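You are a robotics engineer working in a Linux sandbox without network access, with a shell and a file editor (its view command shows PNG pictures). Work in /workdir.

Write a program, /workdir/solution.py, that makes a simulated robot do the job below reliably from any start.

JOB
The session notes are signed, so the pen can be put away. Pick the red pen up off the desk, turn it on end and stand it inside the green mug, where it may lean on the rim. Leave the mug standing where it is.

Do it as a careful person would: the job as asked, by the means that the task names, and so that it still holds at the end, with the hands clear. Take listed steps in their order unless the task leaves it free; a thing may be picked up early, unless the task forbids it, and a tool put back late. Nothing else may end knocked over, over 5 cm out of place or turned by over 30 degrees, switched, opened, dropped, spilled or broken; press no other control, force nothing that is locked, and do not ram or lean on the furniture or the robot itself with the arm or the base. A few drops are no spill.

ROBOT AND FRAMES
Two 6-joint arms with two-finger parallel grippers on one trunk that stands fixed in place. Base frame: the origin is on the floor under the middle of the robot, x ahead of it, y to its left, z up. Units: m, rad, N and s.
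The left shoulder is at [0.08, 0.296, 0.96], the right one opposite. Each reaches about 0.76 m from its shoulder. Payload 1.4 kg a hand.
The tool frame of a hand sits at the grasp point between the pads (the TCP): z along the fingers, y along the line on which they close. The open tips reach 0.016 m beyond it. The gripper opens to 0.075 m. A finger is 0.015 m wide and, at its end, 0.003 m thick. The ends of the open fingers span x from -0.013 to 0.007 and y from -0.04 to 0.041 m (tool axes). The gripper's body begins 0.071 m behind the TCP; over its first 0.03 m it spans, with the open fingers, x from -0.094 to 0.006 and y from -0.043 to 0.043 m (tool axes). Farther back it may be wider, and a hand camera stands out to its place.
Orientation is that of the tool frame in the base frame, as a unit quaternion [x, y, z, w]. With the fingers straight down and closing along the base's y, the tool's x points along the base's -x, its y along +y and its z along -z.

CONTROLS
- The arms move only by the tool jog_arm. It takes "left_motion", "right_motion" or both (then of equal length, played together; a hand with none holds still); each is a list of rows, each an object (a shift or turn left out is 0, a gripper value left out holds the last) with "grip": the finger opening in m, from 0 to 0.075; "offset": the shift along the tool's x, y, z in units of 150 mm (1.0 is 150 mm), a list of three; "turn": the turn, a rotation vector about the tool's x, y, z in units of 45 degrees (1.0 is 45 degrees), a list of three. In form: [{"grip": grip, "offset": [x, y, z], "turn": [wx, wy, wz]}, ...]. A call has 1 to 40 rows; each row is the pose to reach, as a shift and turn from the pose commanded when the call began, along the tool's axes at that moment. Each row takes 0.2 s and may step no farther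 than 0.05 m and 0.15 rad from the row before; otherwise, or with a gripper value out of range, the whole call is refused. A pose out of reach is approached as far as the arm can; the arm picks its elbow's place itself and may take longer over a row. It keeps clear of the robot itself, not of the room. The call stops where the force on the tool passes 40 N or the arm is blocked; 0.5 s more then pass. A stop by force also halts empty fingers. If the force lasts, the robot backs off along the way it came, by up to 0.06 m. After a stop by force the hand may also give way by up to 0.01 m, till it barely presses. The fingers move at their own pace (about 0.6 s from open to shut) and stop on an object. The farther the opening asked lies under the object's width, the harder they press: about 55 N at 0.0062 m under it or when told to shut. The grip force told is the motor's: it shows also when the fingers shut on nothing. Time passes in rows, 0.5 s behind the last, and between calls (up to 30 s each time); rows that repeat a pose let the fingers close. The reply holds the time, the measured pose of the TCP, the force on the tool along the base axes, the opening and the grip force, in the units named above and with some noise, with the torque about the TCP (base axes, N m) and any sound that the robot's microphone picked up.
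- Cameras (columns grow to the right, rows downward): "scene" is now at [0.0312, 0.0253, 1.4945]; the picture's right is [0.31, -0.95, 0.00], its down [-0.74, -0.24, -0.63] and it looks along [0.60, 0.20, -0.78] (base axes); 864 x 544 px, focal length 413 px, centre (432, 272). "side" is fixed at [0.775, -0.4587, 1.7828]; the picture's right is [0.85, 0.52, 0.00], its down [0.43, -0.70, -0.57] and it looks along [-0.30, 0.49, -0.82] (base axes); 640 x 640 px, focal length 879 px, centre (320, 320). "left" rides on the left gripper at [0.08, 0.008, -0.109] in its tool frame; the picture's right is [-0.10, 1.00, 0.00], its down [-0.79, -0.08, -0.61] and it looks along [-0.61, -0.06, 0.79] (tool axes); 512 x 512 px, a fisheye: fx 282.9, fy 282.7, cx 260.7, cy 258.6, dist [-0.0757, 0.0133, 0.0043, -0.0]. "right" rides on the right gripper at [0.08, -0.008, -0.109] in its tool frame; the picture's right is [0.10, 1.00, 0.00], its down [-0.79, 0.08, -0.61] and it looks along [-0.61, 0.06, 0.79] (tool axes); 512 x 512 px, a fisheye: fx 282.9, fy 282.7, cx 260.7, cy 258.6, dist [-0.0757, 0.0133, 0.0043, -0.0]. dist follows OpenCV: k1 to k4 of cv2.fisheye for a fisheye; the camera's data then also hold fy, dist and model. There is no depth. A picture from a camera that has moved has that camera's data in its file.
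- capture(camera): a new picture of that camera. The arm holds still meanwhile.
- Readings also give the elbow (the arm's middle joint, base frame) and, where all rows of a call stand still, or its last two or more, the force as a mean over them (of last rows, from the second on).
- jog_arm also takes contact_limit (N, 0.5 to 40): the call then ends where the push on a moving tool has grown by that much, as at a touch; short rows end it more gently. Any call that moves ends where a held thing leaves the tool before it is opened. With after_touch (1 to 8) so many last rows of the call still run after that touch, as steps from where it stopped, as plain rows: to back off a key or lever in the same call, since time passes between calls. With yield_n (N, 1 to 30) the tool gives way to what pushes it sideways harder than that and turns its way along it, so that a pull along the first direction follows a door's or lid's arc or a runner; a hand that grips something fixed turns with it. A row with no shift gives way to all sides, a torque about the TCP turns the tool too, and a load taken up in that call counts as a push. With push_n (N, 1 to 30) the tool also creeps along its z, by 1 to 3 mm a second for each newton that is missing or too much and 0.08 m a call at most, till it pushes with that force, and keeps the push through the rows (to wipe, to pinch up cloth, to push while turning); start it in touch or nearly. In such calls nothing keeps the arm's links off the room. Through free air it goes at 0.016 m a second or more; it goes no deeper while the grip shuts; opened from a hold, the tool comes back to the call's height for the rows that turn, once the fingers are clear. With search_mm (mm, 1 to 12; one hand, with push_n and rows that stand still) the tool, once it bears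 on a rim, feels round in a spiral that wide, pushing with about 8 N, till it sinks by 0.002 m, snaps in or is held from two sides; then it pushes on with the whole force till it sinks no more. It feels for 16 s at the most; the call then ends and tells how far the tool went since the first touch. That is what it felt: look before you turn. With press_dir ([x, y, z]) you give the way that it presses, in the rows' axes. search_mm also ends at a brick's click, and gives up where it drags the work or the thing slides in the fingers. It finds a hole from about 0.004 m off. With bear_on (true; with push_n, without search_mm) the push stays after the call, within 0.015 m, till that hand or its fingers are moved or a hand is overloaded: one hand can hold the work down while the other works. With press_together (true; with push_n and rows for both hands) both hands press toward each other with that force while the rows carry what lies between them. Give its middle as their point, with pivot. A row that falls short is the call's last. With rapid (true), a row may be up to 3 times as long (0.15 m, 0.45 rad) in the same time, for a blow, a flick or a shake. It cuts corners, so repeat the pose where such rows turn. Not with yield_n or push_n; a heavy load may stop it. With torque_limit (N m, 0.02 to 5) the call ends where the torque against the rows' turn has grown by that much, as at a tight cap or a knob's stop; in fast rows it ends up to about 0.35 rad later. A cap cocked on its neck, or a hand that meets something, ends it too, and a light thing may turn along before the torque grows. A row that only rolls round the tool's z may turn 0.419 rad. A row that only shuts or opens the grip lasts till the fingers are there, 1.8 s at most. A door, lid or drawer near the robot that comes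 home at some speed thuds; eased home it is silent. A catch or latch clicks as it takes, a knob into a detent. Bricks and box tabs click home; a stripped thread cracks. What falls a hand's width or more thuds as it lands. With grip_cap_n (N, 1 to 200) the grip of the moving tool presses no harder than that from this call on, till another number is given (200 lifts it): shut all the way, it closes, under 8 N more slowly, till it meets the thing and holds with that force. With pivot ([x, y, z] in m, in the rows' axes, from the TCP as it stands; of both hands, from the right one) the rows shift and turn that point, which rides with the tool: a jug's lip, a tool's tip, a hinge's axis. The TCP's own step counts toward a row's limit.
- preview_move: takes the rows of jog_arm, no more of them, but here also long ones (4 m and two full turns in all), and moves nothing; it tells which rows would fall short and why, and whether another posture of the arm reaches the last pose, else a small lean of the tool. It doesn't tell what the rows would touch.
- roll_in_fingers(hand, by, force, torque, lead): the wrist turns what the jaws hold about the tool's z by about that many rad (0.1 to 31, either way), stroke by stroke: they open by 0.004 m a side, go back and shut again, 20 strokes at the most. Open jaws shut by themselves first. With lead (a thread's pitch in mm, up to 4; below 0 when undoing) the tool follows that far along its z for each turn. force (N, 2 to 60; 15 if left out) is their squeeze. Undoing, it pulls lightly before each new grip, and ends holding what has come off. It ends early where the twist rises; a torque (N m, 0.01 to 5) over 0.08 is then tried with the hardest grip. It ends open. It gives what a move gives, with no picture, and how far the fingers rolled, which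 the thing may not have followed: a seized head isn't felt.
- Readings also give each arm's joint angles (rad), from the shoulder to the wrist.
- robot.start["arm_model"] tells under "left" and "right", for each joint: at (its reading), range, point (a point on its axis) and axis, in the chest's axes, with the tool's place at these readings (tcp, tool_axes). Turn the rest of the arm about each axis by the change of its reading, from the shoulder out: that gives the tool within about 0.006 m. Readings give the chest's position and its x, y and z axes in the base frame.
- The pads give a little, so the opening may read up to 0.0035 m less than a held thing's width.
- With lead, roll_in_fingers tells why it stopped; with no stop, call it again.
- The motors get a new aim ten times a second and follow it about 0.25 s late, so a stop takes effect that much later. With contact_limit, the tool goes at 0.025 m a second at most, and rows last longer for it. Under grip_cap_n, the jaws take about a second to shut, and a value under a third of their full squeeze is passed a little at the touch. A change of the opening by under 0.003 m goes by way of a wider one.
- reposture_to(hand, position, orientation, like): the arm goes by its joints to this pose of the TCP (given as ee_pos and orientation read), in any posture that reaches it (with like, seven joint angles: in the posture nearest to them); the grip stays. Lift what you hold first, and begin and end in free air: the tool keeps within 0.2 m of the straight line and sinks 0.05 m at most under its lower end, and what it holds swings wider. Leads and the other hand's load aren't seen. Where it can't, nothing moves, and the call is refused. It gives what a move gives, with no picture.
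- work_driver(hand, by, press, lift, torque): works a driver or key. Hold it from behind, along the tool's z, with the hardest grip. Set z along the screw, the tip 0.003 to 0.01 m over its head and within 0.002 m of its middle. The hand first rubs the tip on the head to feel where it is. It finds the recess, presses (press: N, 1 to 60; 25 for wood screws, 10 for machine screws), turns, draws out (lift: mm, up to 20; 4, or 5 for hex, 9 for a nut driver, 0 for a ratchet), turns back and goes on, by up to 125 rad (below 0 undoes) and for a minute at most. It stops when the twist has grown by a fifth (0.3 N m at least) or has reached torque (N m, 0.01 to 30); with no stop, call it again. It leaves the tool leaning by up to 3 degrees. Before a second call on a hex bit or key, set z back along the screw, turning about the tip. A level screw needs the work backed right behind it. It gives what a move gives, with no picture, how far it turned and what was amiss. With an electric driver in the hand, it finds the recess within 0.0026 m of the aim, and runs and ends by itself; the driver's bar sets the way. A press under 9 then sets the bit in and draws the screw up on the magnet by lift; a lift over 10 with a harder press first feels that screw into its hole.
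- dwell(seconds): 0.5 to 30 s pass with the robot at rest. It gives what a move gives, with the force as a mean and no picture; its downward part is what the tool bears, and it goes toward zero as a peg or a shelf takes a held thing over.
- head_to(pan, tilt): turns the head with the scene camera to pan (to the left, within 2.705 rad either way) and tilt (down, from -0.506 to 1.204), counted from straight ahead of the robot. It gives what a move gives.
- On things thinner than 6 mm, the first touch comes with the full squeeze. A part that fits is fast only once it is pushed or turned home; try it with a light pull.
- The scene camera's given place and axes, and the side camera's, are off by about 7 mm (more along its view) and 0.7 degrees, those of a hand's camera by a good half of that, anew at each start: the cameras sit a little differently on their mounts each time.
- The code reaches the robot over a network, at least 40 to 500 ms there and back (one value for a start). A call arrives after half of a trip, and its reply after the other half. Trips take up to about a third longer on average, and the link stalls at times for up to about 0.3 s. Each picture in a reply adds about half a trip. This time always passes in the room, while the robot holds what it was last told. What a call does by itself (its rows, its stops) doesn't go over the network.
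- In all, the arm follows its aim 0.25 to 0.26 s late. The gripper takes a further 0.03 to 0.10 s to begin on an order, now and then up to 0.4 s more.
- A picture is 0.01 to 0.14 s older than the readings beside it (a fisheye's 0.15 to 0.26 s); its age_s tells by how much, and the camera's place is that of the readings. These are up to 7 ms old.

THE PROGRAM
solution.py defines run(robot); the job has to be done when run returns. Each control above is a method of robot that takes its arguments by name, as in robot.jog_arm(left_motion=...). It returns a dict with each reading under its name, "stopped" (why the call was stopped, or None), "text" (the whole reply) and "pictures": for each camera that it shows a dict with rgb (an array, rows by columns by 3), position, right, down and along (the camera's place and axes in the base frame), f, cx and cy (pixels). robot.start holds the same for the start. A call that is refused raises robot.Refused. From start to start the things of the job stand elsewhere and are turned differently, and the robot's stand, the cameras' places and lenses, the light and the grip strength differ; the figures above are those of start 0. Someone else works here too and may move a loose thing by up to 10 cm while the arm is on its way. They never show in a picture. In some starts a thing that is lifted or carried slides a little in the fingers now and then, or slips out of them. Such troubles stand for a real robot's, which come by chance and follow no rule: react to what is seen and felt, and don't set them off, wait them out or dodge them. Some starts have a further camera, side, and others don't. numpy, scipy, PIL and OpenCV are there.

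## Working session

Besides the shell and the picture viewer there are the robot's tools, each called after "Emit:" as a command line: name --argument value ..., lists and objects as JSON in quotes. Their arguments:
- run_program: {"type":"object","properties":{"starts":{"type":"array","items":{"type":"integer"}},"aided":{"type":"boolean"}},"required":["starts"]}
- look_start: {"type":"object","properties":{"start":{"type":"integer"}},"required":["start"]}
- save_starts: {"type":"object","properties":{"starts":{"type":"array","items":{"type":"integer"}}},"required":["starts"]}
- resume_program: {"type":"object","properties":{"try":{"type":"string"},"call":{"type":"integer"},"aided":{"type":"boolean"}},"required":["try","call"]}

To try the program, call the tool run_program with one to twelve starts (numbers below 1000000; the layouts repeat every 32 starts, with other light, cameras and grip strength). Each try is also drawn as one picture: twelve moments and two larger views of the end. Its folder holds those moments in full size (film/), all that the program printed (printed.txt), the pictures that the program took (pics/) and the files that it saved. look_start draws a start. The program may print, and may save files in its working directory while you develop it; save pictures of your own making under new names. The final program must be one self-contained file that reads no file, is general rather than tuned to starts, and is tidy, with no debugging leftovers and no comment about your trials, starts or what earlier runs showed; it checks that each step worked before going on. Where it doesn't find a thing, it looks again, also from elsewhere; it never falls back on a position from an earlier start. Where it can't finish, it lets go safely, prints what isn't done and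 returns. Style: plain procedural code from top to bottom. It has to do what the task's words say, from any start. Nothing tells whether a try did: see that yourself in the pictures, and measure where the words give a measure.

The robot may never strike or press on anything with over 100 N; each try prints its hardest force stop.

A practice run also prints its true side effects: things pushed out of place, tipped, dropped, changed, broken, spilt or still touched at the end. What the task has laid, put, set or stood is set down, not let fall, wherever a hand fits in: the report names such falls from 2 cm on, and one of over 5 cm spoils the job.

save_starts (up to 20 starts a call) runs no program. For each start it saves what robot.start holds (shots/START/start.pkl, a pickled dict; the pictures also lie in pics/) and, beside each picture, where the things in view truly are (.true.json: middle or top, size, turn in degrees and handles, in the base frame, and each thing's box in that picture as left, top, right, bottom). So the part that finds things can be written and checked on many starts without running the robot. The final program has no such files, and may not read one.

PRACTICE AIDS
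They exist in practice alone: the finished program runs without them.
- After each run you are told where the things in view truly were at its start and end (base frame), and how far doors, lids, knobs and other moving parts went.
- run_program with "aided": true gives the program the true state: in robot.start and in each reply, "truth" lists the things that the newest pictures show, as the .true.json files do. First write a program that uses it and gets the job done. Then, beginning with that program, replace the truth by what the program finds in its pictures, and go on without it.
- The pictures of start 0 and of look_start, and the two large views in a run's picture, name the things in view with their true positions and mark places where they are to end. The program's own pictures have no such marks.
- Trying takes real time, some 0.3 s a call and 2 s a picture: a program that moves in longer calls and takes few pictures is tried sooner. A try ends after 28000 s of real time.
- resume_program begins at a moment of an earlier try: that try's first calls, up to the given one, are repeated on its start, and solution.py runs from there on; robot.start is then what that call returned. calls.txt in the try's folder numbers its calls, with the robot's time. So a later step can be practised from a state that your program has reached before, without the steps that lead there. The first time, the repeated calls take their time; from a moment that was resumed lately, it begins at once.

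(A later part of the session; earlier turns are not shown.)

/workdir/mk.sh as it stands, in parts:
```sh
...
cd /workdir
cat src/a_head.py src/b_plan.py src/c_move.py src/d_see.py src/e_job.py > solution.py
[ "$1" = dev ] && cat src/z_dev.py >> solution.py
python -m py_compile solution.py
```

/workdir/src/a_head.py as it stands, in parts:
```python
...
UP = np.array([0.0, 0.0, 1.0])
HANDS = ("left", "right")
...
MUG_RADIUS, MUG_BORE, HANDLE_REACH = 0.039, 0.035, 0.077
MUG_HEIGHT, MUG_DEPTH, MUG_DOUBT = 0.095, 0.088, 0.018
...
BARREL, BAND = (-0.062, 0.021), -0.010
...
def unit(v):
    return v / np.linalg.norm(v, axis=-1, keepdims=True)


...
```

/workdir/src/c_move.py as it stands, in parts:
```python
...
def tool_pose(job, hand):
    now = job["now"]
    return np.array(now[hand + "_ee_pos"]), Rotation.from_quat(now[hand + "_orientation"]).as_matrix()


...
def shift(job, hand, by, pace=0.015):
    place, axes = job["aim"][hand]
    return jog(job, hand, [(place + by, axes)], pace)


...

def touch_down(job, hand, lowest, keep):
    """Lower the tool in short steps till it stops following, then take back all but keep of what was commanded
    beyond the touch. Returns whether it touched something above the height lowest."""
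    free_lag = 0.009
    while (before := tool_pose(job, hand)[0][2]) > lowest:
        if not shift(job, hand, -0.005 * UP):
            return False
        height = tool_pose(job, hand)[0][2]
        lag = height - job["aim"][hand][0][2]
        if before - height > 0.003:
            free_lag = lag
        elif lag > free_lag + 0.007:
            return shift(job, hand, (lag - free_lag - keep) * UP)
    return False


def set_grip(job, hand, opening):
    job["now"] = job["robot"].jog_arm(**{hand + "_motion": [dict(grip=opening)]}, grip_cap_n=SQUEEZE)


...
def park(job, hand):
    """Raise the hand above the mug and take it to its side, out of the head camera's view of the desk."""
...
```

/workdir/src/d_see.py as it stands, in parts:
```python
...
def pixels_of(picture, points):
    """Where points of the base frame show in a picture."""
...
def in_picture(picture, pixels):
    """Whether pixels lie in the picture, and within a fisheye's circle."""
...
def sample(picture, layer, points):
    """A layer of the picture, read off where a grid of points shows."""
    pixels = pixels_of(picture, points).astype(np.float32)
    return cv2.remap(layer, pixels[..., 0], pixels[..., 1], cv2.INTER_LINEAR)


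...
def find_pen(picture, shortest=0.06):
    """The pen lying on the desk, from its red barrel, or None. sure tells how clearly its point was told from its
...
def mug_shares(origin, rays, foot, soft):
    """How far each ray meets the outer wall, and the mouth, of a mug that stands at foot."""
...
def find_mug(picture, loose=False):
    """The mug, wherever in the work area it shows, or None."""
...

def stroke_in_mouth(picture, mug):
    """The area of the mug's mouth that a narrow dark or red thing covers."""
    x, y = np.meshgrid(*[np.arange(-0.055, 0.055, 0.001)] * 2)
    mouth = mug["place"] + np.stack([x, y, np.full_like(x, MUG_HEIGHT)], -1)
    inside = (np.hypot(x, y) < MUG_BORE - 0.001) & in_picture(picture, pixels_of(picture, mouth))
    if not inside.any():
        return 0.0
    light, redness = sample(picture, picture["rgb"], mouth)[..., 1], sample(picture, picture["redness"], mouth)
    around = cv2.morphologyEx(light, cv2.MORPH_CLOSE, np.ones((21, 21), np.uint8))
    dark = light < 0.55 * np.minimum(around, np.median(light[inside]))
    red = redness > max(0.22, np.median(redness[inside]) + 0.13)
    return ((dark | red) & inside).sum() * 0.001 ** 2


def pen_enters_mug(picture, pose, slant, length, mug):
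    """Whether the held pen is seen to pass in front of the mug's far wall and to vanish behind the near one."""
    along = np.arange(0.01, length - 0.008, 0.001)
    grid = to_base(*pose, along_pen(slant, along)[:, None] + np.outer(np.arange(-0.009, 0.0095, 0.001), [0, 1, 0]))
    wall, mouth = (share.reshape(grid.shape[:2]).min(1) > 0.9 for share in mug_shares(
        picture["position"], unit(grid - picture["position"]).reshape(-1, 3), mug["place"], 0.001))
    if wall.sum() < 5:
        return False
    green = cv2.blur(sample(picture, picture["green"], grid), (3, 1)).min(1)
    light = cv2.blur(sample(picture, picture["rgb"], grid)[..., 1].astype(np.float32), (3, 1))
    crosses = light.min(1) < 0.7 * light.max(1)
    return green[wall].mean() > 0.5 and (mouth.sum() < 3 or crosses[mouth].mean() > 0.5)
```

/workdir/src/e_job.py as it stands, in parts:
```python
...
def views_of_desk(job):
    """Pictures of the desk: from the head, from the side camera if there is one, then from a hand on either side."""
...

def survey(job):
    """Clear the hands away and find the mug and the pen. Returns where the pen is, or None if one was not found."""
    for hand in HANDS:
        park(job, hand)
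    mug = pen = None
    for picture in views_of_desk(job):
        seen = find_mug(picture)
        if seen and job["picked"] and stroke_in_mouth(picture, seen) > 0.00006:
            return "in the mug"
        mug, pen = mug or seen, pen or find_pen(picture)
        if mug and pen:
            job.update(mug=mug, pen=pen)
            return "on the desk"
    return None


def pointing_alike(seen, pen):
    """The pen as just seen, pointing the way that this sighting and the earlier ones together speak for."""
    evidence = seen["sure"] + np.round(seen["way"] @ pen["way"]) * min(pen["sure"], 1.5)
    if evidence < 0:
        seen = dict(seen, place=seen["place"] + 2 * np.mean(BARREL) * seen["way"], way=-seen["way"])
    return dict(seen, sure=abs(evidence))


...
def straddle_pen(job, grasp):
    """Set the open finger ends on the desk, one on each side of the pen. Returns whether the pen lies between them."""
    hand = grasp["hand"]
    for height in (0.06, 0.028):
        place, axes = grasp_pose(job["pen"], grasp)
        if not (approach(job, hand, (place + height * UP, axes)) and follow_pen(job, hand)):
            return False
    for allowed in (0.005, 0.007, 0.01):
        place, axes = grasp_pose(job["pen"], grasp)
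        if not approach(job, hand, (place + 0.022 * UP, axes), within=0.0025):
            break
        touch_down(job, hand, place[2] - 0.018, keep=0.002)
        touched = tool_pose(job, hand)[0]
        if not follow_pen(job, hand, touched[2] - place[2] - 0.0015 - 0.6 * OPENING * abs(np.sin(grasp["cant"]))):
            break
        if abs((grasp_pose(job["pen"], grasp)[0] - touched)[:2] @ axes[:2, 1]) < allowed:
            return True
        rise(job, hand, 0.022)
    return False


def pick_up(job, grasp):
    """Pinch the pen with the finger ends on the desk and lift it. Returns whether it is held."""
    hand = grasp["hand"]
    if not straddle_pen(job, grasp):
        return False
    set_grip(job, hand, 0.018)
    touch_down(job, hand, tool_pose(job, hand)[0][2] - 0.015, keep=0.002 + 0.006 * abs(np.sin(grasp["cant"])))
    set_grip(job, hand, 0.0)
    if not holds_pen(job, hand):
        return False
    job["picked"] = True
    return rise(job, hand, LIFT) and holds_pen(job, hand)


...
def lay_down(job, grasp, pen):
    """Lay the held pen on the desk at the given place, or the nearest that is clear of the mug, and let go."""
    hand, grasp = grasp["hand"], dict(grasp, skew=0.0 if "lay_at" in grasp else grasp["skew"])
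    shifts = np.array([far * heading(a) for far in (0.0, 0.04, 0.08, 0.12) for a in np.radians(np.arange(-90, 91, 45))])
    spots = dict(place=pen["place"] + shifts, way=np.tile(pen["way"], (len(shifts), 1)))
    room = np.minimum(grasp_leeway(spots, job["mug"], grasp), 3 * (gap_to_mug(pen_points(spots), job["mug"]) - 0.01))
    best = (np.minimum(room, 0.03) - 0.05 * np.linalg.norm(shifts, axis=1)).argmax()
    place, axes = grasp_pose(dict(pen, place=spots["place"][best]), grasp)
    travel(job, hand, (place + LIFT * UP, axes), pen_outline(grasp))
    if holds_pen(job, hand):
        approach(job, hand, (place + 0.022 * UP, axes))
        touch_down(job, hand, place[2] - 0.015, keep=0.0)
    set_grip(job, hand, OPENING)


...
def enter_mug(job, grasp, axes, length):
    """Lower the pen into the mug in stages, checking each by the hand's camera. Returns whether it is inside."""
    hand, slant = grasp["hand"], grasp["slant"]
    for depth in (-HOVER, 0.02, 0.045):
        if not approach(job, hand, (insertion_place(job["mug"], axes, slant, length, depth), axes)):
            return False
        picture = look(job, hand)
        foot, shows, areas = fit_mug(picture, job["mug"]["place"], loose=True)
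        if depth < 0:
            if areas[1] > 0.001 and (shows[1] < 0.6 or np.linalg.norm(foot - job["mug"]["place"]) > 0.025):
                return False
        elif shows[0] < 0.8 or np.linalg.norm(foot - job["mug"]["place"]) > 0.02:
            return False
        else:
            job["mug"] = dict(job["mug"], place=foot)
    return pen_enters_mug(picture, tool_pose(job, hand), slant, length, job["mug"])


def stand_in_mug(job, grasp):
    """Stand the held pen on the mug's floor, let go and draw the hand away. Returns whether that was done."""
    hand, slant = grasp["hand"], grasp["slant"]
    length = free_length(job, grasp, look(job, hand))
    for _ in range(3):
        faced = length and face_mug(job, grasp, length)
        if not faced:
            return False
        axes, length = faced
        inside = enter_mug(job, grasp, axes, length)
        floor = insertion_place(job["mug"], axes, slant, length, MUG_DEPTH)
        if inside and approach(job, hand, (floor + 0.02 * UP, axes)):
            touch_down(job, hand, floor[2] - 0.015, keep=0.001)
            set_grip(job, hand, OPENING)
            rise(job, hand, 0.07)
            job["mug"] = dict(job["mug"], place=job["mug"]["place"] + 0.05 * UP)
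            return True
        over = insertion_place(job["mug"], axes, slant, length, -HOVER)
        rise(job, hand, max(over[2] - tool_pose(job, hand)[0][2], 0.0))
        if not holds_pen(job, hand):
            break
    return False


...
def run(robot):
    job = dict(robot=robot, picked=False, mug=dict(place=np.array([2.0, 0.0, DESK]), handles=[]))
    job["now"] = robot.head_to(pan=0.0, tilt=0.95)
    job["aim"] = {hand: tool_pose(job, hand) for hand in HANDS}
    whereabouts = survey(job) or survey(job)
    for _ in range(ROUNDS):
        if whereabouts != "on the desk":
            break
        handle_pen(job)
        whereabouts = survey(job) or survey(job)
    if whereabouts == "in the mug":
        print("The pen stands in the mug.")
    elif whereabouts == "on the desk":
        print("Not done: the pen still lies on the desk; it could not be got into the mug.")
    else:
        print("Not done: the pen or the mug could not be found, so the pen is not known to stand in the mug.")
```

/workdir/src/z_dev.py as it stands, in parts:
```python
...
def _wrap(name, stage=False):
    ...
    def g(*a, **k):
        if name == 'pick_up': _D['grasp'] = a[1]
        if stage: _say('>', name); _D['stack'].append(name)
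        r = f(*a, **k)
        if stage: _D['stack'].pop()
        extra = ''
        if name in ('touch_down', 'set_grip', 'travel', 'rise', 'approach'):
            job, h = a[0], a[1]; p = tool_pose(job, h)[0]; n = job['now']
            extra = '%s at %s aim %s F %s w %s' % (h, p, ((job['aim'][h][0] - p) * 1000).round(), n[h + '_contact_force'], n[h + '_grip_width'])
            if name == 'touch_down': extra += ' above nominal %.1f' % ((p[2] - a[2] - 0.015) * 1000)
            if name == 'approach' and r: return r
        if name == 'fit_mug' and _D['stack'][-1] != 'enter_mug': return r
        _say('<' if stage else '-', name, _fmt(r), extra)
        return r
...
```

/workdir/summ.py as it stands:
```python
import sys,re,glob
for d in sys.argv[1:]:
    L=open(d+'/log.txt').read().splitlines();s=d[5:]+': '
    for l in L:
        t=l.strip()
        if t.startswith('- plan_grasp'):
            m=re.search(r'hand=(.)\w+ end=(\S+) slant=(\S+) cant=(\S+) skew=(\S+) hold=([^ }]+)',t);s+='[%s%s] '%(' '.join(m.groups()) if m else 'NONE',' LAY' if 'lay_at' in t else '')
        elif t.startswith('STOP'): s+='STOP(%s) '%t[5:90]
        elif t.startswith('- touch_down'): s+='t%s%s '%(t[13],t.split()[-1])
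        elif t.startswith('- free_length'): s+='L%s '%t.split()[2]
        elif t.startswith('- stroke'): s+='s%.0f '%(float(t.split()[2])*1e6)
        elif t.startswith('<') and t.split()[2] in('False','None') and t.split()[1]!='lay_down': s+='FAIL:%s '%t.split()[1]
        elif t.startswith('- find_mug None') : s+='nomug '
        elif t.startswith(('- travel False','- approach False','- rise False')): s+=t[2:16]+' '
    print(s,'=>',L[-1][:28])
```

```bash
cd /workdir && python - <<'E'
p='src/d_see.py';s=open(p).read()
old=s[s.index('def stroke_in_mouth'):s.index('def pen_enters_mug')]
new='''def pen_shows_in_mouth(picture, mug):
    """Whether a red thing, or a dark one with sharper edges than a shadow's, covers part of the mug's mouth."""
    x, y = np.meshgrid(*[np.arange(-0.04, 0.04, 0.001)] * 2)
    mouth = mug["place"] + np.stack([x, y, np.full_like(x, MUG_HEIGHT)], -1)
    inside = (np.hypot(x, y) < MUG_BORE - 0.001) & in_picture(picture, pixels_of(picture, mouth))
    if not inside.any():
        return False
    light, redness = sample(picture, picture["rgb"], mouth)[..., 1], sample(picture, picture["redness"], mouth)
    around = cv2.dilate(light * (np.hypot(x, y) < MUG_BORE - 0.004), np.ones((13, 13), np.uint8))
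    dark = light < 0.4 * np.minimum(around, np.median(light[inside]))
    red = redness > max(0.22, np.median(redness[inside]) + 0.13)
    return ((dark | red) & inside).sum() > 45


def seen_through_mouth(picture, pen, mug):
    """Whether what was taken for a lying pen shows in the mug's mouth, where no pen on the desk can."""
    ray = unit(pen["place"] + np.mean(BARREL) * pen["way"] - picture["position"])
    return mug_shares(picture["position"], ray[None], mug["place"], 0.001)[1][0] > 0.5


'''
s=s.replace(old,new)
open(p,'w').write(s)
p='src/e_job.py';s=open(p).read()
old=s[s.index('def survey'):s.index('def pointing_alike')]
new='''def survey(job):
    """Clear the hands away and find the mug and the pen. Returns where the pen is, or None if one was not found."""
    for hand in HANDS:
        park(job, hand)
    mug = pen = whereabouts = None
    for picture in views_of_desk(job):
        mug_here, pen_here = find_mug(picture), find_pen(picture)
        mug = mug or mug_here
        if pen_here and not (mug and seen_through_mouth(picture, pen_here, mug_here or mug)):
            pen = pen or pen_here
        if mug and pen:
            job.update(mug=mug, pen=pen, stood=False)
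            return "on the desk"
        if mug_here and job["picked"] and pen_shows_in_mouth(picture, mug_here):
            whereabouts = "in the mug"
            if job["stood"]:
                break
    return whereabouts


'''
s=s.replace(old,new)
s=s.replace('''            job["mug"] = dict(job["mug"], place=job["mug"]["place"] + 0.05 * UP)
            return True''','''            job.update(stood=True, mug=dict(job["mug"], place=job["mug"]["place"] + 0.05 * UP))
            return True''')
s=s.replace('picked=False, mug=','picked=False, stood=False, mug=')
s=s.replace('''        if depth < 0:
            if areas[1] > 0.001 and (shows[1] < 0.6 or np.linalg.norm(foot - job["mug"]["place"]) > 0.025):
                return False
        elif shows[0] < 0.8 or np.linalg.norm(foot - job["mug"]["place"]) > 0.02:
            return False
''','''        astray = np.linalg.norm((foot - job["mug"]["place"])[:2]) > 0.027
        if depth < 0:
            if areas[1] > 0.001 and (shows[1] < 0.6 or astray):
                return False
        elif shows[0] < 0.7 or astray:
            return False
''')
open(p,'w').write(s)
p='src/z_dev.py';s=open(p).read()
s=s.replace('stroke_in_mouth','pen_shows_in_mouth').replace("'c%02d_","'c%03d_")
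open(p,'w').write(s)
s=open('summ.py').read()
s=s.replace("elif t.startswith('- stroke'): s+='s%.0f '%(float(t.split()[2])*1e6)","elif t.startswith('- pen_shows'): s+='m%s '%t.split()[2][0]\n        elif t.startswith('- follow_pen False'): s+='lost '").replace("t[5:90]","t[5:75]")
open('summ.py','w').write(s)
E
./mk.sh dev; grep -B3 -A12 "tT12\|above nominal 1[27]\|above nominal 20" runs/009_start6/log.txt | grep -v "^ *[<>]" | cut -c1-200 | head -75
```

```text
   LOOK 4 left  TRUE pen [0.574, 0.105, 0.765] yaw -66.0 tilt 0 z [0.76, 0.77] mug [ 0.484 -0.092]
   - find_pen {place=[0.574 0.098 0.765] way=[ 0.347 -0.938 -0.   ] sure=4.329 whole=True length=0.08296 thickness=0.009841} 
   - follow_pen True 
   - touch_down True left at [0.566 0.142 0.783] aim [-2.  3. -9.] F [-1.6, 0.7, 2.0] w 0.034 above nominal 12.0
   LOOK 5 left  TRUE pen [0.575, 0.104, 0.765] yaw -66.0 tilt 9 z [0.759, 0.771] mug [ 0.484 -0.092]
   - find_pen {place=[0.572 0.101 0.765] way=[ 0.327 -0.945 -0.   ] sure=3.622 whole=True length=0.08384 thickness=0.00952} 
   - follow_pen True 
   - rise True left at [0.566 0.143 0.805] aim [ 3. -0.  9.] F [3.3, -0.3, -2.0] w 0.034
   - touch_down True left at [0.56  0.148 0.777] aim [-2.  1. -7.] F [-1.7, -0.7, 2.5] w 0.034 above nominal 5.9
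   LOOK 6 left  TRUE pen [0.574, 0.104, 0.764] yaw -68.0 tilt 36 z [0.757, 0.772] mug [ 0.484 -0.092]
   - find_pen {place=[0.571 0.1   0.765] way=[ 0.32  -0.948 -0.   ] sure=4.25 whole=True length=0.08315 thickness=0.01019} 
   - follow_pen True 
   - set_grip None left at [0.559 0.149 0.776] aim [-2.  1. -7.] F [-10.2, -0.9, 3.8] w 0.0221
   - touch_down True left at [0.559 0.147 0.776] aim [ -2.   3. -12.] F [3.3, 1.0, 3.1] w 0.0173 above nominal -0.5
   - set_grip None left at [0.56  0.147 0.775] aim [ -3.   3. -12.] F [-6.3, -0.5, 2.6] w 0.0109
   - rise True left at [0.559 0.149 0.813] aim [ 4. -1. 10.] F [0.4, 0.5, -2.7] w 0.0109
--
   LOOK 38 left  TRUE pen [0.586, 0.098, 0.764] yaw -77.0 tilt 36 z [0.757, 0.772] mug [ 0.484 -0.092]
   - find_pen {place=[0.587 0.093 0.765] way=[ 0.154 -0.988 -0.   ] sure=4.77 whole=True length=0.08471 thickness=0.01051} 
   - follow_pen True 
   - touch_down True left at [0.587 0.141 0.784] aim [ -3.  -0. -12.] F [-0.9, 0.6, 2.4] w 0.0337 above nominal 12.9
   LOOK 39 left  TRUE pen [0.587, 0.098, 0.764] yaw -78.0 tilt 34 z [0.757, 0.772] mug [ 0.484 -0.092]
   - find_pen {place=[0.585 0.093 0.765] way=[ 0.136 -0.991 -0.   ] sure=4.89 whole=True length=0.08026 thickness=0.009796} 
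   - follow_pen True 
   - rise True left at [0.586 0.142 0.805] aim [ 4. -2.  9.] F [3.1, -0.6, -1.3] w 0.0337
   - touch_down True left at [0.579 0.141 0.777] aim [ -2.  -2. -12.] F [-4.0, 0.8, 2.5] w 0.0337 above nominal 5.9
   LOOK 40 left  TRUE pen [0.585, 0.098, 0.764] yaw -78.0 tilt 54 z [0.756, 0.772] mug [ 0.484 -0.092]
   - find_pen {place=[0.583 0.091 0.765] way=[ 0.153 -0.988 -0.   ] sure=4.77 whole=True length=0.08274 thickness=0.009654} 
   - follow_pen True 
   - set_grip None left at [0.579 0.14  0.777] aim [ -1.  -1. -12.] F [-4.9, 0.2, 3.6] w 0.0201
   - touch_down True left at [0.579 0.14  0.776] aim [ -2.  -1. -12.] F [-2.9, 0.7, 2.8] w 0.0184 above nominal -0.3
   - set_grip None left at [0.58  0.14  0.776] aim [ -3.  -1. -12.] F [-3.5, 0.8, 2.3] w 0.0105
   - rise True left at [0.581 0.14  0.815] aim [ 4. -2. 10.] F [6.2, 0.8, -2.1] w 0.0105
--
   LOOK 55 left  TRUE pen [0.593, 0.094, 0.765] yaw -77.0 tilt 18 z [0.759, 0.772] mug [ 0.484 -0.092]
   - find_pen {place=[0.595 0.087 0.765] way=[ 0.147 -0.989 -0.   ] sure=3.871 whole=True length=0.08418 thickness=0.009949} 
   - follow_pen True 
   - touch_down True left at [0.595 0.132 0.784] aim [ -3.  -0. -12.] F [-5.6, -0.4, 2.4] w 0.0343 above nominal 12.9
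   LOOK 56 left  TRUE pen [0.594, 0.091, 0.765] yaw -77.0 tilt 3 z [0.76, 0.77] mug [ 0.484 -0.092]
   - find_pen {place=[0.593 0.086 0.765] way=[ 0.14 -0.99 -0.  ] sure=4.516 whole=True length=0.07982 thickness=0.009845} 
   - follow_pen True 
   - rise True left at [0.595 0.133 0.807] aim [ 4. -2.  9.] F [1.4, 0.4, -2.0] w 0.0343
   - touch_down True left at [0.587 0.134 0.777] aim [ -2.  -3. -11.] F [-4.7, 0.9, 3.0] w 0.0343 above nominal 6.1
   LOOK 57 left  TRUE pen [0.592, 0.091, 0.765] yaw -77.0 tilt 18 z [0.758, 0.771] mug [ 0.484 -0.092]
   - find_pen {place=[0.591 0.084 0.765] way=[ 0.18  -0.984 -0.   ] sure=4.737 whole=True length=0.08319 thickness=0.01167} 
   - follow_pen True 
   - set_grip None left at [0.588 0.134 0.777] aim [ -3.  -3. -10.] F [-5.6, 1.1, 2.0] w 0.019
   - touch_down True left at [0.587 0.133 0.776] aim [ -2.  -3. -12.] F [-5.8, 0.9, 3.5] w 0.0177 above nominal -0.3
   - set_grip None left at [0.589 0.133 0.776] aim [ -4.  -2. -11.] F [-4.9, -0.3, 3.4] w 0.0105
   - rise True left at [0.588 0.133 0.814] aim [ 5. -2. 11.] F [-0.8, 0.8, -1.6] w 0.0105
--
   LOOK 107 left  TRUE pen [0.628, 0.084, 0.765] yaw -75.0 tilt 18 z [0.759, 0.772] mug [ 0.484 -0.092]
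   - find_pen {place=[0.633 0.076 0.765] way=[ 0.173 -0.985 -0.   ] sure=4.062 whole=True length=0.08342 thickness=0.008965} 
   - follow_pen True 
   - touch_down True left at [0.631 0.122 0.789] aim [ -3.  -1. -12.] F [-4.4, 1.5, 1.0] w 0.034 above nominal 17.5
   LOOK 108 left  TRUE pen [0.63, 0.083, 0.766] yaw -75.0 tilt 26 z [0.758, 0.773] mug [ 0.484 -0.092]
   - find_pen {place=[0.63  0.076 0.765] way=[ 0.155 -0.988 -0.   ] sure=3.399 whole=True length=0.07887 thickness=0.009432} 
   - follow_pen True 
   - rise True left at [0.63  0.122 0.808] aim [ 7. -2. 13.] F [0.8, 0.7, -1.3] w 0.034
   - touch_down True left at [0.622 0.123 0.781] aim [ -0.  -1. -11.] F [-4.5, 0.8, 2.9] w 0.034 above nominal 9.5
   LOOK 109 left  TRUE pen [0.624, 0.082, 0.764] yaw -78.0 tilt 61 z [0.756, 0.772] mug [ 0.484 -0.092]
   - find_pen {place=[0.624 0.074 0.765] way=[ 0.163 -0.987 -0.   ] sure=5.298 whole=True length=0.08433 thickness=0.0109} 
   - follow_pen True 
   - set_grip None left at [0.622 0.121 0.781] aim [ -1.   1. -11.] F [10.3, -0.6, 0.7] w 0.0187
   - touch_down True left at [0.622 0.12  0.78 ] aim [ -1.   2. -12.] F [7.6, 0.3, 2.4] w 0.0184 above nominal -0.8
   - set_grip None left at [0.62  0.119 0.781] aim [  1.   3. -13.] F [6.7, 0.3, 1.2] w 0.0088
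   - rise True left at [0.623 0.121 0.823] aim [ 5. -3.  8.] F [-4.2, -0.3, -0.9] w 0.0088
--
   LOOK 124 left  TRUE pen [0.632, 0.081, 0.764] yaw -78.0 tilt 36 z [0.757, 0.772] mug [ 0.484 -0.092]
   - find_pen {place=[0.636 0.073 0.765] way=[ 0.116 -0.993 -0.   ] sure=5.301 whole=True length=0.0844 thickness=0.009096} 
   - follow_pen True 
   - touch_down True left at [0.637 0.115 0.791] aim [ -3.  -2. -12.] F [-0.9, 0.4, 2.1] w 0.0337 above nominal 20.3
   LOOK 125 left  TRUE pen [0.633, 0.08, 0.765] yaw -79.0 tilt 25 z [0.757, 0.772] mug [ 0.484 -0.092]
   - find_pen {place=[0.633 0.072 0.765] way=[ 0.096 -0.995 -0.   ] sure=2.437 whole=True length=0.07683 thickness=0.009247} 
   - follow_pen True 
```

```bash
cd /workdir && python - <<'E'
p='src/c_move.py';s=open(p).read()
old=s[s.index('def touch_down'):s.index('def set_grip')]
new='''def touch_down(job, hand, goal, keep):
    """Lower the tool in short steps, over the goal, till it stops following; then take back all but keep of what was
    commanded beyond the touch. Returns whether it touched something at about the goal's height or above."""
    free_lag, steer = 0.009, 0.6
    while (before := tool_pose(job, hand)[0])[2] > goal[2] - 0.018:
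        if not shift(job, hand, steer * np.clip(goal - before, -0.004, 0.004) * [1, 1, 0] - 0.005 * UP):
            return False
        height = tool_pose(job, hand)[0][2]
        lag = height - job["aim"][hand][0][2]
        if before[2] - height > 0.003:
            free_lag, steer = lag, 0.6
        elif lag > free_lag + 0.007:
            return shift(job, hand, (lag - free_lag - keep) * UP)
        else:
            steer = 0.0
    return False


'''
s=s.replace(old,new)
open(p,'w').write(s)
p='src/e_job.py';s=open(p).read()
s=s.replace('touch_down(job, hand, place[2] - 0.018, keep=0.002)','touch_down(job, hand, place, keep=0.002)')
s=s.replace('touch_down(job, hand, tool_pose(job, hand)[0][2] - 0.015, keep','touch_down(job, hand, tool_pose(job, hand)[0], keep')
s=s.replace('touch_down(job, hand, place[2] - 0.015, keep=0.0)','touch_down(job, hand, place, keep=0.0)')
s=s.replace('touch_down(job, hand, floor[2] - 0.015, keep=0.001)','touch_down(job, hand, floor, keep=0.001)')
open(p,'w').write(s)
p='src/z_dev.py';s=open(p).read()
s=s.replace("' above nominal %.1f' % ((p[2] - a[2] - 0.015) * 1000)","' off %s above nominal %.1f' % (((p - a[2])[:2] * 1000).round(), (p[2] - a[2][2]) * 1000)")
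open(p,'w').write(s)
E
./mk.sh dev; grep -n touch_down src/e_job.py
```

```text
116:        touch_down(job, hand, place, keep=0.002)
132:    touch_down(job, hand, tool_pose(job, hand)[0], keep=0.002 + 0.006 * abs(np.sin(grasp["cant"])))
155:        touch_down(job, hand, place, keep=0.0)
222:            touch_down(job, hand, floor, keep=0.001)
```

Emit:
run_program --starts '[6,8,14,15,16,17,18,19,20,21]' --aided true

```text
start 6: the program ran to its end; ended at 96 s after 63 calls; force stops 0; side effects: none; picture: runs/010_start6/film.png
truly, at the start (base frame, m): pen middle [0.574, 0.105, 0.765], turned -66.0 degrees; mug top [0.483, -0.093, 0.767], turned -169.0 degrees; mug middle [0.465, -0.096, 0.807], turned -169.0 degrees; sticky notes middle [0.45, 0.36, 0.765], turned -78.0 degrees
truly, at the end (base frame, m): pen middle [0.488, -0.087, 0.826], turned -110.0 degrees; mug top [0.483, -0.093, 0.767], turned -169.0 degrees; sticky notes middle [0.45, 0.36, 0.765], turned -78.0 degrees; headphone lead middle [0.535, 0.542, 0.765]; headphone plug middle [0.652, 0.36, 0.767], turned -90.0 degrees; mug middle [0.465, -0.097, 0.807], turned -169.0 degrees
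truly, parts that move: control key slides from 0 (shut) to 1 (open) mm: -0 at the start, -0 to -0 on the way, -0 at the end; shift key slides from 0 (shut) to 1 (open) mm: -0 at the start, -0 to -0 on the way, -0 at the end; fn key slides from 0 (shut) to 1 (open) mm: -0 at the start, -0 to -0 on the way, -0 at the end; caps key slides from 0 (shut) to 1 (open) mm: -0 at the start, -0 to -0 on the way, -0 at the end; alt key slides from 0 (shut) to 1 (open) mm: -0 at the start, -0 to -0 on the way, -0 at the end; tab key slides from 0 (shut) to 1 (open) mm: -0 at the start, -0 to -0 on the way, -0 at the end; remote talk gain knob turns from 0 (shut) to 270 (open) degrees: 135 at the start, 135 to 135 on the way, 135 at the end; pitch bend wheel turns from 0 (shut) to 35 (open) degrees: -0 at the start, -0 to -0 on the way, -0 at the end
The pen stands in the mug. rounds 1

start 8: the program ran to its end; ended at 124 s after 70 calls; force stops 0; side effects: none; picture: runs/010_start8/film.png
truly, at the start (base frame, m): pen middle [0.515, 0.119, 0.765], turned -17.0 degrees; mug top [0.524, -0.134, 0.767], turned -128.0 degrees; mug middle [0.513, -0.148, 0.807], turned -128.0 degrees; sticky notes middle [0.45, 0.31, 0.765], turned -78.0 degrees; headphone lead middle [0.535, 0.492, 0.765]; headphone plug middle [0.652, 0.31, 0.767], turned -90.0 degrees
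truly, at the end (base frame, m): pen middle [0.519, -0.14, 0.826], turned 37.0 degrees; mug top [0.524, -0.134, 0.767], turned -128.0 degrees; sticky notes middle [0.45, 0.31, 0.765], turned -78.0 degrees; headphone lead middle [0.535, 0.492, 0.765]; mug middle [0.513, -0.148, 0.807], turned -128.0 degrees; headphone plug middle [0.652, 0.31, 0.767], turned -90.0 degrees
truly, parts that move: control key slides from 0 (shut) to 1 (open) mm: -0 at the start, -0 to -0 on the way, -0 at the end; shift key slides from 0 (shut) to 1 (open) mm: -0 at the start, -0 to -0 on the way, -0 at the end; caps key slides from 0 (shut) to 1 (open) mm: -0 at the start, -0 to -0 on the way, -0 at the end; tab key slides from 0 (shut) to 1 (open) mm: -0 at the start, -0 to -0 on the way, -0 at the end; remote talk gain knob turns from 0 (shut) to 270 (open) degrees: 135 at the start, 135 to 135 on the way, 135 at the end; pitch bend wheel turns from 0 (shut) to 35 (open) degrees: -0 at the start, -0 to -0 on the way, -0 at the end; modulation wheel turns from -35 (shut) to 35 (open) degrees: -35 at the start, -35 to -35 on the way, -35 at the end; escape key slides from 0 (shut) to 1 (open) mm: -0 at the start, -0 to -0 on the way, -0 at the end
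The pen stands in the mug. rounds 2

start 14: the program ran to its end; ended at 88 s after 67 calls; force stops 0; side effects: none; picture: runs/010_start14/film.png
truly, at the start (base frame, m): pen middle [0.493, 0.093, 0.765], turned -119.0 degrees; mug top [0.58, -0.135, 0.767], turned -86.0 degrees; sticky notes middle [0.4, 0.36, 0.765], turned -78.0 degrees; mug middle [0.581, -0.153, 0.807], turned -86.0 degrees; headphone lead middle [0.485, 0.542, 0.765]; headphone plug middle [0.602, 0.36, 0.767], turned -90.0 degrees; space bar middle [0.734, -0.174, 0.767], slid to -0.0 (shut 0.0, open 0.001); second alt key middle [0.736, -0.249, 0.767], slid to -0.0 (shut 0.0, open 0.001); alt key middle [0.733, -0.099, 0.767], slid to -0.0 (shut 0.0, open 0.001)
truly, at the end (base frame, m): pen middle [0.581, -0.125, 0.826], turned -47.0 degrees; mug top [0.58, -0.135, 0.767], turned -86.0 degrees; sticky notes middle [0.4, 0.36, 0.765], turned -78.0 degrees; headphone lead middle [0.485, 0.542, 0.765]; headphone plug middle [0.602, 0.36, 0.767], turned -90.0 degrees
truly, parts that move: space bar slides from 0 (shut) to 1 (open) mm: -0 at the start, -0 to -0 on the way, -0 at the end; second alt key slides from 0 (shut) to 1 (open) mm: -0 at the start, -0 to -0 on the way, -0 at the end; alt key slides from 0 (shut) to 1 (open) mm: -0 at the start, -0 to -0 on the way, -0 at the end; control key slides from 0 (shut) to 1 (open) mm: -0 at the start, -0 to -0 on the way, -0 at the end; fn key slides from 0 (shut) to 1 (open) mm: -0 at the start, -0 to -0 on the way, -0 at the end; shift key slides from 0 (shut) to 1 (open) mm: -0 at the start, -0 to -0 on the way, -0 at the end; letter z key slides from 0 (shut) to 1 (open) mm: -0 at the start, -0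 to -0 on the way, -0 at the end; caps key slides from 0 (shut) to 1 (open) mm: -0 at the start, -0 to -0 on the way, -0 at the end
The pen stands in the mug. rounds 2

start 15: the program ran to its end; ended at 73 s after 54 calls; force stops 0; side effects: none; picture: runs/010_start15/film.png
truly, at the start (base frame, m): pen middle [0.474, 0.021, 0.765], turned 74.0 degrees; mug top [0.61, 0.012, 0.767], turned -96.0 degrees; mug middle [0.608, -0.006, 0.807], turned -96.0 degrees; sticky notes middle [0.4, 0.41, 0.765], turned -78.0 degrees
truly, at the end (base frame, m): pen middle [0.597, -0.008, 0.834], turned -128.0 degrees; mug top [0.61, 0.012, 0.767], turned -96.0 degrees; sticky notes middle [0.4, 0.41, 0.765], turned -78.0 degrees; headphone lead middle [0.485, 0.592, 0.765]; headphone plug middle [0.602, 0.41, 0.767], turned -90.0 degrees
truly, parts that move: fn key slides from 0 (shut) to 1 (open) mm: -0 at the start, -0 to -0 on the way, -0 at the end; alt key slides from 0 (shut) to 1 (open) mm: -0 at the start, -0 to -0 on the way, -0 at the end; shift key slides from 0 (shut) to 1 (open) mm: -0 at the start, -0 to -0 on the way, -0 at the end; caps key slides from 0 (shut) to 1 (open) mm: -0 at the start, -0 to -0 on the way, -0 at the end; letter x key slides from 0 (shut) to 1 (open) mm: -0 at the start, -0 to -0 on the way, -0 at the end; tab key slides from 0 (shut) to 1 (open) mm: -0 at the start, -0 to -0 on the way, -0 at the end; space bar slides from 0 (shut) to 1 (open) mm: -0 at the start, -0 to -0 on the way, -0 at the end; two key slides from 0 (shut) to 1 (open) mm: -0 at the start, -0 to -0 on the way, -0 at the end
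The pen stands in the mug. rounds 1

start 16: the program ran to its end; ended at 121 s after 98 calls; force stops 0; side effects: none; picture: runs/010_start16/film.png
truly, at the start (base frame, m): pen middle [0.5, 0.165, 0.765], turned 155.0 degrees; mug top [0.55, -0.004, 0.767], turned -31.0 degrees; headphone lead middle [0.485, 0.542, 0.765]; sticky notes middle [0.4, 0.36, 0.765], turned -78.0 degrees; mug middle [0.565, -0.013, 0.807], turned -31.0 degrees; headphone plug middle [0.601, 0.36, 0.767], turned -90.0 degrees; wired headphones middle [0.717, 0.56, 0.794], turned -90.0 degrees
truly, at the end (base frame, m): pen middle [0.546, 0.004, 0.826], turned 137.0 degrees; mug top [0.55, -0.004, 0.767], turned -31.0 degrees; sticky notes middle [0.4, 0.36, 0.765], turned -78.0 degrees; headphone lead middle [0.485, 0.542, 0.765]; headphone plug middle [0.601, 0.36, 0.767], turned -90.0 degrees
truly, parts that move: control key slides from 0 (shut) to 1 (open) mm: -0 at the start, -0 to -0 on the way, -0 at the end; shift key slides from 0 (shut) to 1 (open) mm: -0 at the start, -0 to -0 on the way, -0 at the end; fn key slides from 0 (shut) to 1 (open) mm: -0 at the start, -0 to -0 on the way, -0 at the end; caps key slides from 0 (shut) to 1 (open) mm: -0 at the start, -0 to -0 on the way, -0 at the end; alt key slides from 0 (shut) to 1 (open) mm: -0 at the start, -0 to -0 on the way, -0 at the end; letter z key slides from 0 (shut) to 1 (open) mm: -0 at the start, -0 to -0 on the way, -0 at the end; tab key slides from 0 (shut) to 1 (open) mm: -0 at the start, -0 to -0 on the way, -0 at the end; letter a key slides from 0 (shut) to 1 (open) mm: -0 at the start, -0 to -0 on the way, -0 at the end
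The pen stands in the mug. rounds 2

start 17: the program ran to its end; ended at 74 s after 55 calls; force stops 0; side effects: none; picture: runs/010_start17/film.png
truly, at the start (base frame, m): pen middle [0.505, 0.034, 0.765], turned -7.0 degrees; mug top [0.659, -0.094, 0.767], turned -97.0 degrees; sticky notes middle [0.4, 0.31, 0.765], turned -78.0 degrees; headphone lead middle [0.485, 0.492, 0.765]; mug middle [0.657, -0.112, 0.807], turned -97.0 degrees; headphone plug middle [0.602, 0.31, 0.767], turned -90.0 degrees
truly, at the end (base frame, m): pen middle [0.652, -0.095, 0.826], turned 3.0 degrees; mug top [0.659, -0.094, 0.767], turned -97.0 degrees; sticky notes middle [0.4, 0.31, 0.765], turned -78.0 degrees; headphone lead middle [0.485, 0.492, 0.765]; headphone plug middle [0.602, 0.31, 0.767], turned -90.0 degrees
truly, parts that move: control key slides from 0 (shut) to 1 (open) mm: -0 at the start, -0 to -0 on the way, -0 at the end; fn key slides from 0 (shut) to 1 (open) mm: -0 at the start, -0 to -0 on the way, -0 at the end; shift key slides from 0 (shut) to 1 (open) mm: -0 at the start, -0 to -0 on the way, -0 at the end; alt key slides from 0 (shut) to 1 (open) mm: -0 at the start, -0 to -0 on the way, -0 at the end; caps key slides from 0 (shut) to 1 (open) mm: -0 at the start, -0 to -0 on the way, -0 at the end; letter z key slides from 0 (shut) to 1 (open) mm: -0 at the start, -0 to -0 on the way, -0 at the end; letter a key slides from 0 (shut) to 1 (open) mm: -0 at the start, -0 to -0 on the way, -0 at the end; tab key slides from 0 (shut) to 1 (open) mm: -0 at the start, -0 to -0 on the way, -0 at the end
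The pen stands in the mug. rounds 1

start 18: the program ran to its end; ended at 222 s after 176 calls; force stops 0; side effects: none; picture: runs/010_start18/film.png
truly, at the start (base frame, m): pen middle [0.559, 0.125, 0.765], turned 11.0 degrees; mug top [0.593, -0.035, 0.767], turned 95.0 degrees; sticky notes middle [0.4, 0.36, 0.765], turned -78.0 degrees; mug middle [0.592, -0.017, 0.807], turned 95.0 degrees; headphone plug middle [0.602, 0.36, 0.767], turned -90.0 degrees; headphone lead middle [0.485, 0.542, 0.765]
truly, at the end (base frame, m): pen middle [0.59, -0.05, 0.827], turned 17.0 degrees; mug top [0.593, -0.035, 0.767], turned 95.0 degrees; sticky notes middle [0.4, 0.36, 0.765], turned -78.0 degrees; headphone lead middle [0.485, 0.542, 0.765]; headphone plug middle [0.602, 0.36, 0.767], turned -90.0 degrees
truly, parts that move: control key slides from 0 (shut) to 1 (open) mm: -0 at the start, -0 to -0 on the way, -0 at the end; shift key slides from 0 (shut) to 1 (open) mm: -0 at the start, -0 to -0 on the way, -0 at the end; fn key slides from 0 (shut) to 1 (open) mm: -0 at the start, -0 to -0 on the way, -0 at the end; caps key slides from 0 (shut) to 1 (open) mm: -0 at the start, -0 to -0 on the way, -0 at the end; alt key slides from 0 (shut) to 1 (open) mm: -0 at the start, -0 to -0 on the way, -0 at the end; letter z key slides from 0 (shut) to 1 (open) mm: -0 at the start, -0 to -0 on the way, -0 at the end; tab key slides from 0 (shut) to 1 (open) mm: -0 at the start, -0 to -0 on the way, -0 at the end; letter a key slides from 0 (shut) to 1 (open) mm: -0 at the start, -0 to -0 on the way, -0 at the end
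The pen stands in the mug. rounds 4

start 19: the program ran to its end; ended at 147 s after 103 calls; force stops 0; side effects: none; picture: runs/010_start19/film.png
truly, at the start (base frame, m): pen middle [0.453, 0.06, 0.765], turned 129.0 degrees; mug top [0.668, 0.055, 0.767], turned 174.0 degrees; sticky notes middle [0.45, 0.36, 0.765], turned -78.0 degrees; mug middle [0.65, 0.057, 0.807], turned 174.0 degrees; headphone plug middle [0.651, 0.36, 0.767], turned -90.0 degrees; headphone lead middle [0.535, 0.542, 0.765]
truly, at the end (base frame, m): pen middle [0.648, 0.056, 0.832], turned 169.0 degrees; mug top [0.668, 0.055, 0.767], turned 174.0 degrees; sticky notes middle [0.45, 0.36, 0.765], turned -78.0 degrees; headphone lead middle [0.535, 0.542, 0.765]; headphone plug middle [0.651, 0.36, 0.767], turned -90.0 degrees
truly, parts that move: control key slides from 0 (shut) to 1 (open) mm: -0 at the start, -0 to -0 on the way, -0 at the end; fn key slides from 0 (shut) to 1 (open) mm: -0 at the start, -0 to -0 on the way, -0 at the end; alt key slides from 0 (shut) to 1 (open) mm: -0 at the start, -0 to -0 on the way, -0 at the end; shift key slides from 0 (shut) to 1 (open) mm: -0 at the start, -0 to -0 on the way, -0 at the end; letter z key slides from 0 (shut) to 1 (open) mm: -0 at the start, -0 to -0 on the way, -0 at the end; letter x key slides from 0 (shut) to 1 (open) mm: -0 at the start, -0 to -0 on the way, -0 at the end; caps key slides from 0 (shut) to 1 (open) mm: -0 at the start, -0 to -0 on the way, -0 at the end; letter c key slides from 0 (shut) to 1 (open) mm: -0 at the start, -0 to -0 on the way, -0 at the end
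The pen stands in the mug. rounds 3

start 20: the program ran to its end; ended at 74 s after 51 calls; force stops 0; side effects: none; picture: runs/010_start20/film.png
truly, at the start (base frame, m): pen middle [0.468, 0.08, 0.765], turned 21.0 degrees; mug top [0.58, -0.22, 0.767], turned -60.0 degrees; mug middle [0.589, -0.236, 0.807], turned -60.0 degrees; sticky notes middle [0.45, 0.31, 0.765], turned -78.0 degrees; headphone lead middle [0.535, 0.492, 0.765]; headphone plug middle [0.652, 0.31, 0.767], turned -90.0 degrees
truly, at the end (base frame, m): pen middle [0.574, -0.216, 0.825], turned -37.0 degrees; mug top [0.58, -0.22, 0.767], turned -60.0 degrees; sticky notes middle [0.45, 0.31, 0.765], turned -78.0 degrees; headphone lead middle [0.535, 0.492, 0.765]; mug middle [0.589, -0.236, 0.807], turned -60.0 degrees; headphone plug middle [0.652, 0.31, 0.767], turned -90.0 degrees
truly, parts that move: control key slides from 0 (shut) to 1 (open) mm: -0 at the start, -0 to -0 on the way, -0 at the end; fn key slides from 0 (shut) to 1 (open) mm: -0 at the start, -0 to -0 on the way, -0 at the end; shift key slides from 0 (shut) to 1 (open) mm: -0 at the start, -0 to -0 on the way, -0 at the end; caps key slides from 0 (shut) to 1 (open) mm: -0 at the start, -0 to -0 on the way, -0 at the end; tab key slides from 0 (shut) to 1 (open) mm: -0 at the start, -0 to -0 on the way, -0 at the end; space bar slides from 0 (shut) to 1 (open) mm: -0 at the start, -0 to -0 on the way, -0 at the end; second alt key slides from 0 (shut) to 1 (open) mm: -0 at the start, -0 to -0 on the way, -0 at the end; menu key slides from 0 (shut) to 1 (open) mm: -0 at the start, -0 to -0 on the way, -0 at the end
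The pen stands in the mug. rounds 1

start 21: the program ran to its end; ended at 95 s after 73 calls; force stops 0; side effects: none; picture: runs/010_start21/film.png
truly, at the start (base frame, m): pen middle [0.491, 0.004, 0.765], turned -99.0 degrees; mug top [0.557, -0.166, 0.767], turned 137.0 degrees; mug middle [0.544, -0.154, 0.807], turned 137.0 degrees; sticky notes middle [0.45, 0.36, 0.765], turned -78.0 degrees
truly, at the end (base frame, m): pen middle [0.573, -0.184, 0.835], turned 120.0 degrees; mug top [0.557, -0.166, 0.767], turned 137.0 degrees; sticky notes middle [0.45, 0.36, 0.765], turned -78.0 degrees; headphone lead middle [0.535, 0.542, 0.765]; headphone plug middle [0.652, 0.36, 0.767], turned -90.0 degrees; mug middle [0.544, -0.154, 0.807], turned 137.0 degrees
truly, parts that move: control key slides from 0 (shut) to 1 (open) mm: -0 at the start, -0 to -0 on the way, -0 at the end; shift key slides from 0 (shut) to 1 (open) mm: -0 at the start, -0 to -0 on the way, -0 at the end; caps key slides from 0 (shut) to 1 (open) mm: -0 at the start, -0 to -0 on the way, -0 at the end; tab key slides from 0 (shut) to 1 (open) mm: -0 at the start, -0 to -0 on the way, -0 at the end; space bar slides from 0 (shut) to 1 (open) mm: -0 at the start, -0 to -0 on the way, -0 at the end; escape key slides from 0 (shut) to 1 (open) mm: -0 at the start, -0 to -0 on the way, -0 at the end; second alt key slides from 0 (shut) to 1 (open) mm: -0 at the start, -0 to -0 on the way, -0 at the end; bass c key turns from 0 (shut) to 3 (open) degrees: -0 at the start, -0 to -0 on the way, -0 at the end
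The pen stands in the mug. rounds 2
```

```bash
cd /workdir; python summ.py runs/010* | cut -c1-900; cat > t_end.py <<'E'
import sys,glob,re
for d in sys.argv[1:]:
    L=open(d+'/log.txt').read().splitlines()
    out=[]
    for k,l in enumerate(L):
        if '< enter_mug True' in l:
            j=next(j for j in range(k,len(L)) if 'touch_down' in L[j] or j==len(L)-1)
            prev=[x for x in L[:k] if 'LOOK' in x][-1]
            m=re.search(r'pen \[(.*?)\].*tilt (\S+) z \[(.*?)\] mug \[(.*?)\]',prev)
            if m:
                p=[float(x) for x in m[1].split(',')];g=[float(x) for x in m[4].split()]
                out.append('off %.0f %.0f low %s'%((p[0]-g[0])*1e3,(p[1]-g[1])*1e3,m[3].split(',')[0]))
            out.append(re.sub(r' +',' ',L[j].strip())[13:])
            out.append(re.sub(r' +',' ',L[j+1].strip())[15:70])
    print(d[5:],' | '.join(out))
E
python t_end.py runs/010*
```

```text
010_start14: [l -1 -70 0 0 0.043] lost FAIL:pick_up [l 1 -70 0 0 0.043] tT-0.1 tT0.2 L0.114 L0.113 tT-1.2 mT  => The pen stands in the mug.
010_start15: [l -1 -64 0 0 0.043] tT3.6 tT-0.4 L0.118 L0.114 tT-6.6 mT  => The pen stands in the mug.
010_start16: [l -1 77 0 0 0 LAY] tT0.3 tT-0.2 tT1.1 [l -1 -58 0 0 0.043] tT5.5 tT-0.2 L0.111 L0.11 tT-2.7 mT  => The pen stands in the mug.
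010_start17: [r 1 -58 0 -12 0.043] tT9.4 tT-0.1 L0.11 L0.111 tT0.1 mT  => The pen stands in the mug.
010_start18: [l 1 65 0 0 0 LAY] tT2.8 tT0.0 tT4.8 [l 1 -70 0 0 0.043] tT1.7 tT-0.1 STOP(left stopped in row 3 (left hand): the held thing left the tool; the c) approach False rise False lef FAIL:pick_up [l 1 -70 0 0 0.043] tT1.4 tT0.0 STOP(left stopped in row 3 (left hand): the held thing left the tool; the c) approach False rise False lef FAIL:pick_up [l 1 -70 6 0 0.043] tT3.3 tT-0.3 L0.112 L0.11 tT-1.9 mT  => The pen stands in the mug.
010_start19: [r 1 -70 6 -12 0.043] lost FAIL:pick_up [l -1 77 0 0 0 LAY] nomug tT0.6 tT0.0 tT0.6 [l -1 -70 0 0 0.043] tT-0.1 tT-0.3 L0.115 L0.112 tT-5.0 mT  => The pen stands in the mug.
010_start20: [l 1 -70 0 12 0.043] nomug tT5.5 tT-0.4 L0.113 L0.111 tT0.1 mT  => The pen stands in the mug.
010_start21: [l 1 -70 0 0 0.043] lost FAIL:pick_up [l 1 -70 0 0 0.043] nomug tT7.0 tT-0.3 L0.114 L0.114 tT-1.3 mT  => The pen stands in the mug.
010_start6: [l 1 -58 0 -12 0.043] tT3.7 tT-0.2 L0.113 L0.113 tT-1.6 mT  => The pen stands in the mug.
010_start8: [l 1 77 0 0 0 LAY] lost FAIL:pick_up [r 1 -58 0 0 0.043] tT1.5 tT-0.3 L0.113 L0.111 tT-1.5 mT  => The pen stands in the mug.
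010_start14 off 4 -7 low 0.812 | True left at [ 0.569 -0.141 0.897] aim [-2. 2. -9.] F [0.9, -0.6, 1.4] w 0.0107 off [ 1. -1.] above nominal -1.2 |  left at [ 0.568 -0.141 0.896] aim [-2. 1. -8.] F [0.8,
010_start15 off -10 -6 low 0.817 | True left at [0.593 0.011 0.89 ] aim [-5. 3. -9.] F [-0.5, 0.3, 0.6] w 0.0082 off [ 4. -2.] above nominal -6.6 |  left at [0.593 0.011 0.888] aim [-4. 3. -8.] F [1.2, -
010_start16 off -1 -6 low 0.81 | True left at [0.553 0.004 0.878] aim [-4. 3. -8.] F [-0.5, 0.8, 1.0] w 0.0084 off [ 4. -3.] above nominal -2.7 |  left at [0.55 0.005 0.875] aim [-1. 1. -5.] F [-3.7, 1
010_start17 off 9 0 low 0.81 | True right at [ 0.657 -0.089 0.899] aim [ -4. -2. -10.] F [-0.8, -0.9, 0.4] w 0.0112 off [3. 2.] above nominal 0.1 |  right at [ 0.654 -0.09 0.895] aim [-1. -1. -6.] F [-3.
010_start18 off 13 -4 low 0.805 | True left at [ 0.591 -0.04 0.895] aim [ -3. 2. -10.] F [-1.6, 0.6, 0.8] w 0.009 off [ 3. -1.] above nominal -1.9 |  left at [ 0.59 -0.04 0.893] aim [-1. 1. -7.] F [-1.9, 
010_start19 off 1 -3 low 0.811 | True left at [0.664 0.061 0.879] aim [ -5. 3. -11.] F [4.3, -1.5, 0.7] w 0.0079 off [ 3. -1.] above nominal -5.0 |  left at [0.663 0.062 0.878] aim [ -4. 2. -10.] F [2.1,
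010_start20 off 0 -1 low 0.81 | True left at [ 0.559 -0.214 0.904] aim [-0. 1. -6.] F [-3.2, 3.2, -0.6] w 0.0116 off [ 2. -1.] above nominal 0.1 |  left at [ 0.559 -0.214 0.904] aim [-0. 2. -6.] F [-2.7
010_start21 off 4 -2 low 0.813 | True left at [ 0.555 -0.162 0.899] aim [ -3. 3. -12.] F [0.2, -1.2, 0.5] w 0.0112 off [ 2. -2.] above nominal -1.3 |  left at [ 0.554 -0.161 0.897] aim [-2. 2. -9.] F [0.9,
010_start6 off 4 -5 low 0.808 | True left at [ 0.486 -0.101 0.899] aim [ -1. 3. -10.] F [-1.8, 1.2, 1.2] w 0.0088 off [ 1. -2.] above nominal -1.6 |  left at [ 0.485 -0.1 0.898] aim [-1. 2. -9.] F [0.7, 0
010_start8 off 3 3 low 0.812 | True right at [ 0.526 -0.142 0.884] aim [-5. -3. -7.] F [1.0, 0.4, 1.3] w 0.009 off [5. 1.] above nominal -1.5 |  right at [ 0.525 -0.142 0.883] aim [-5. -2. -6.] F [0.
```

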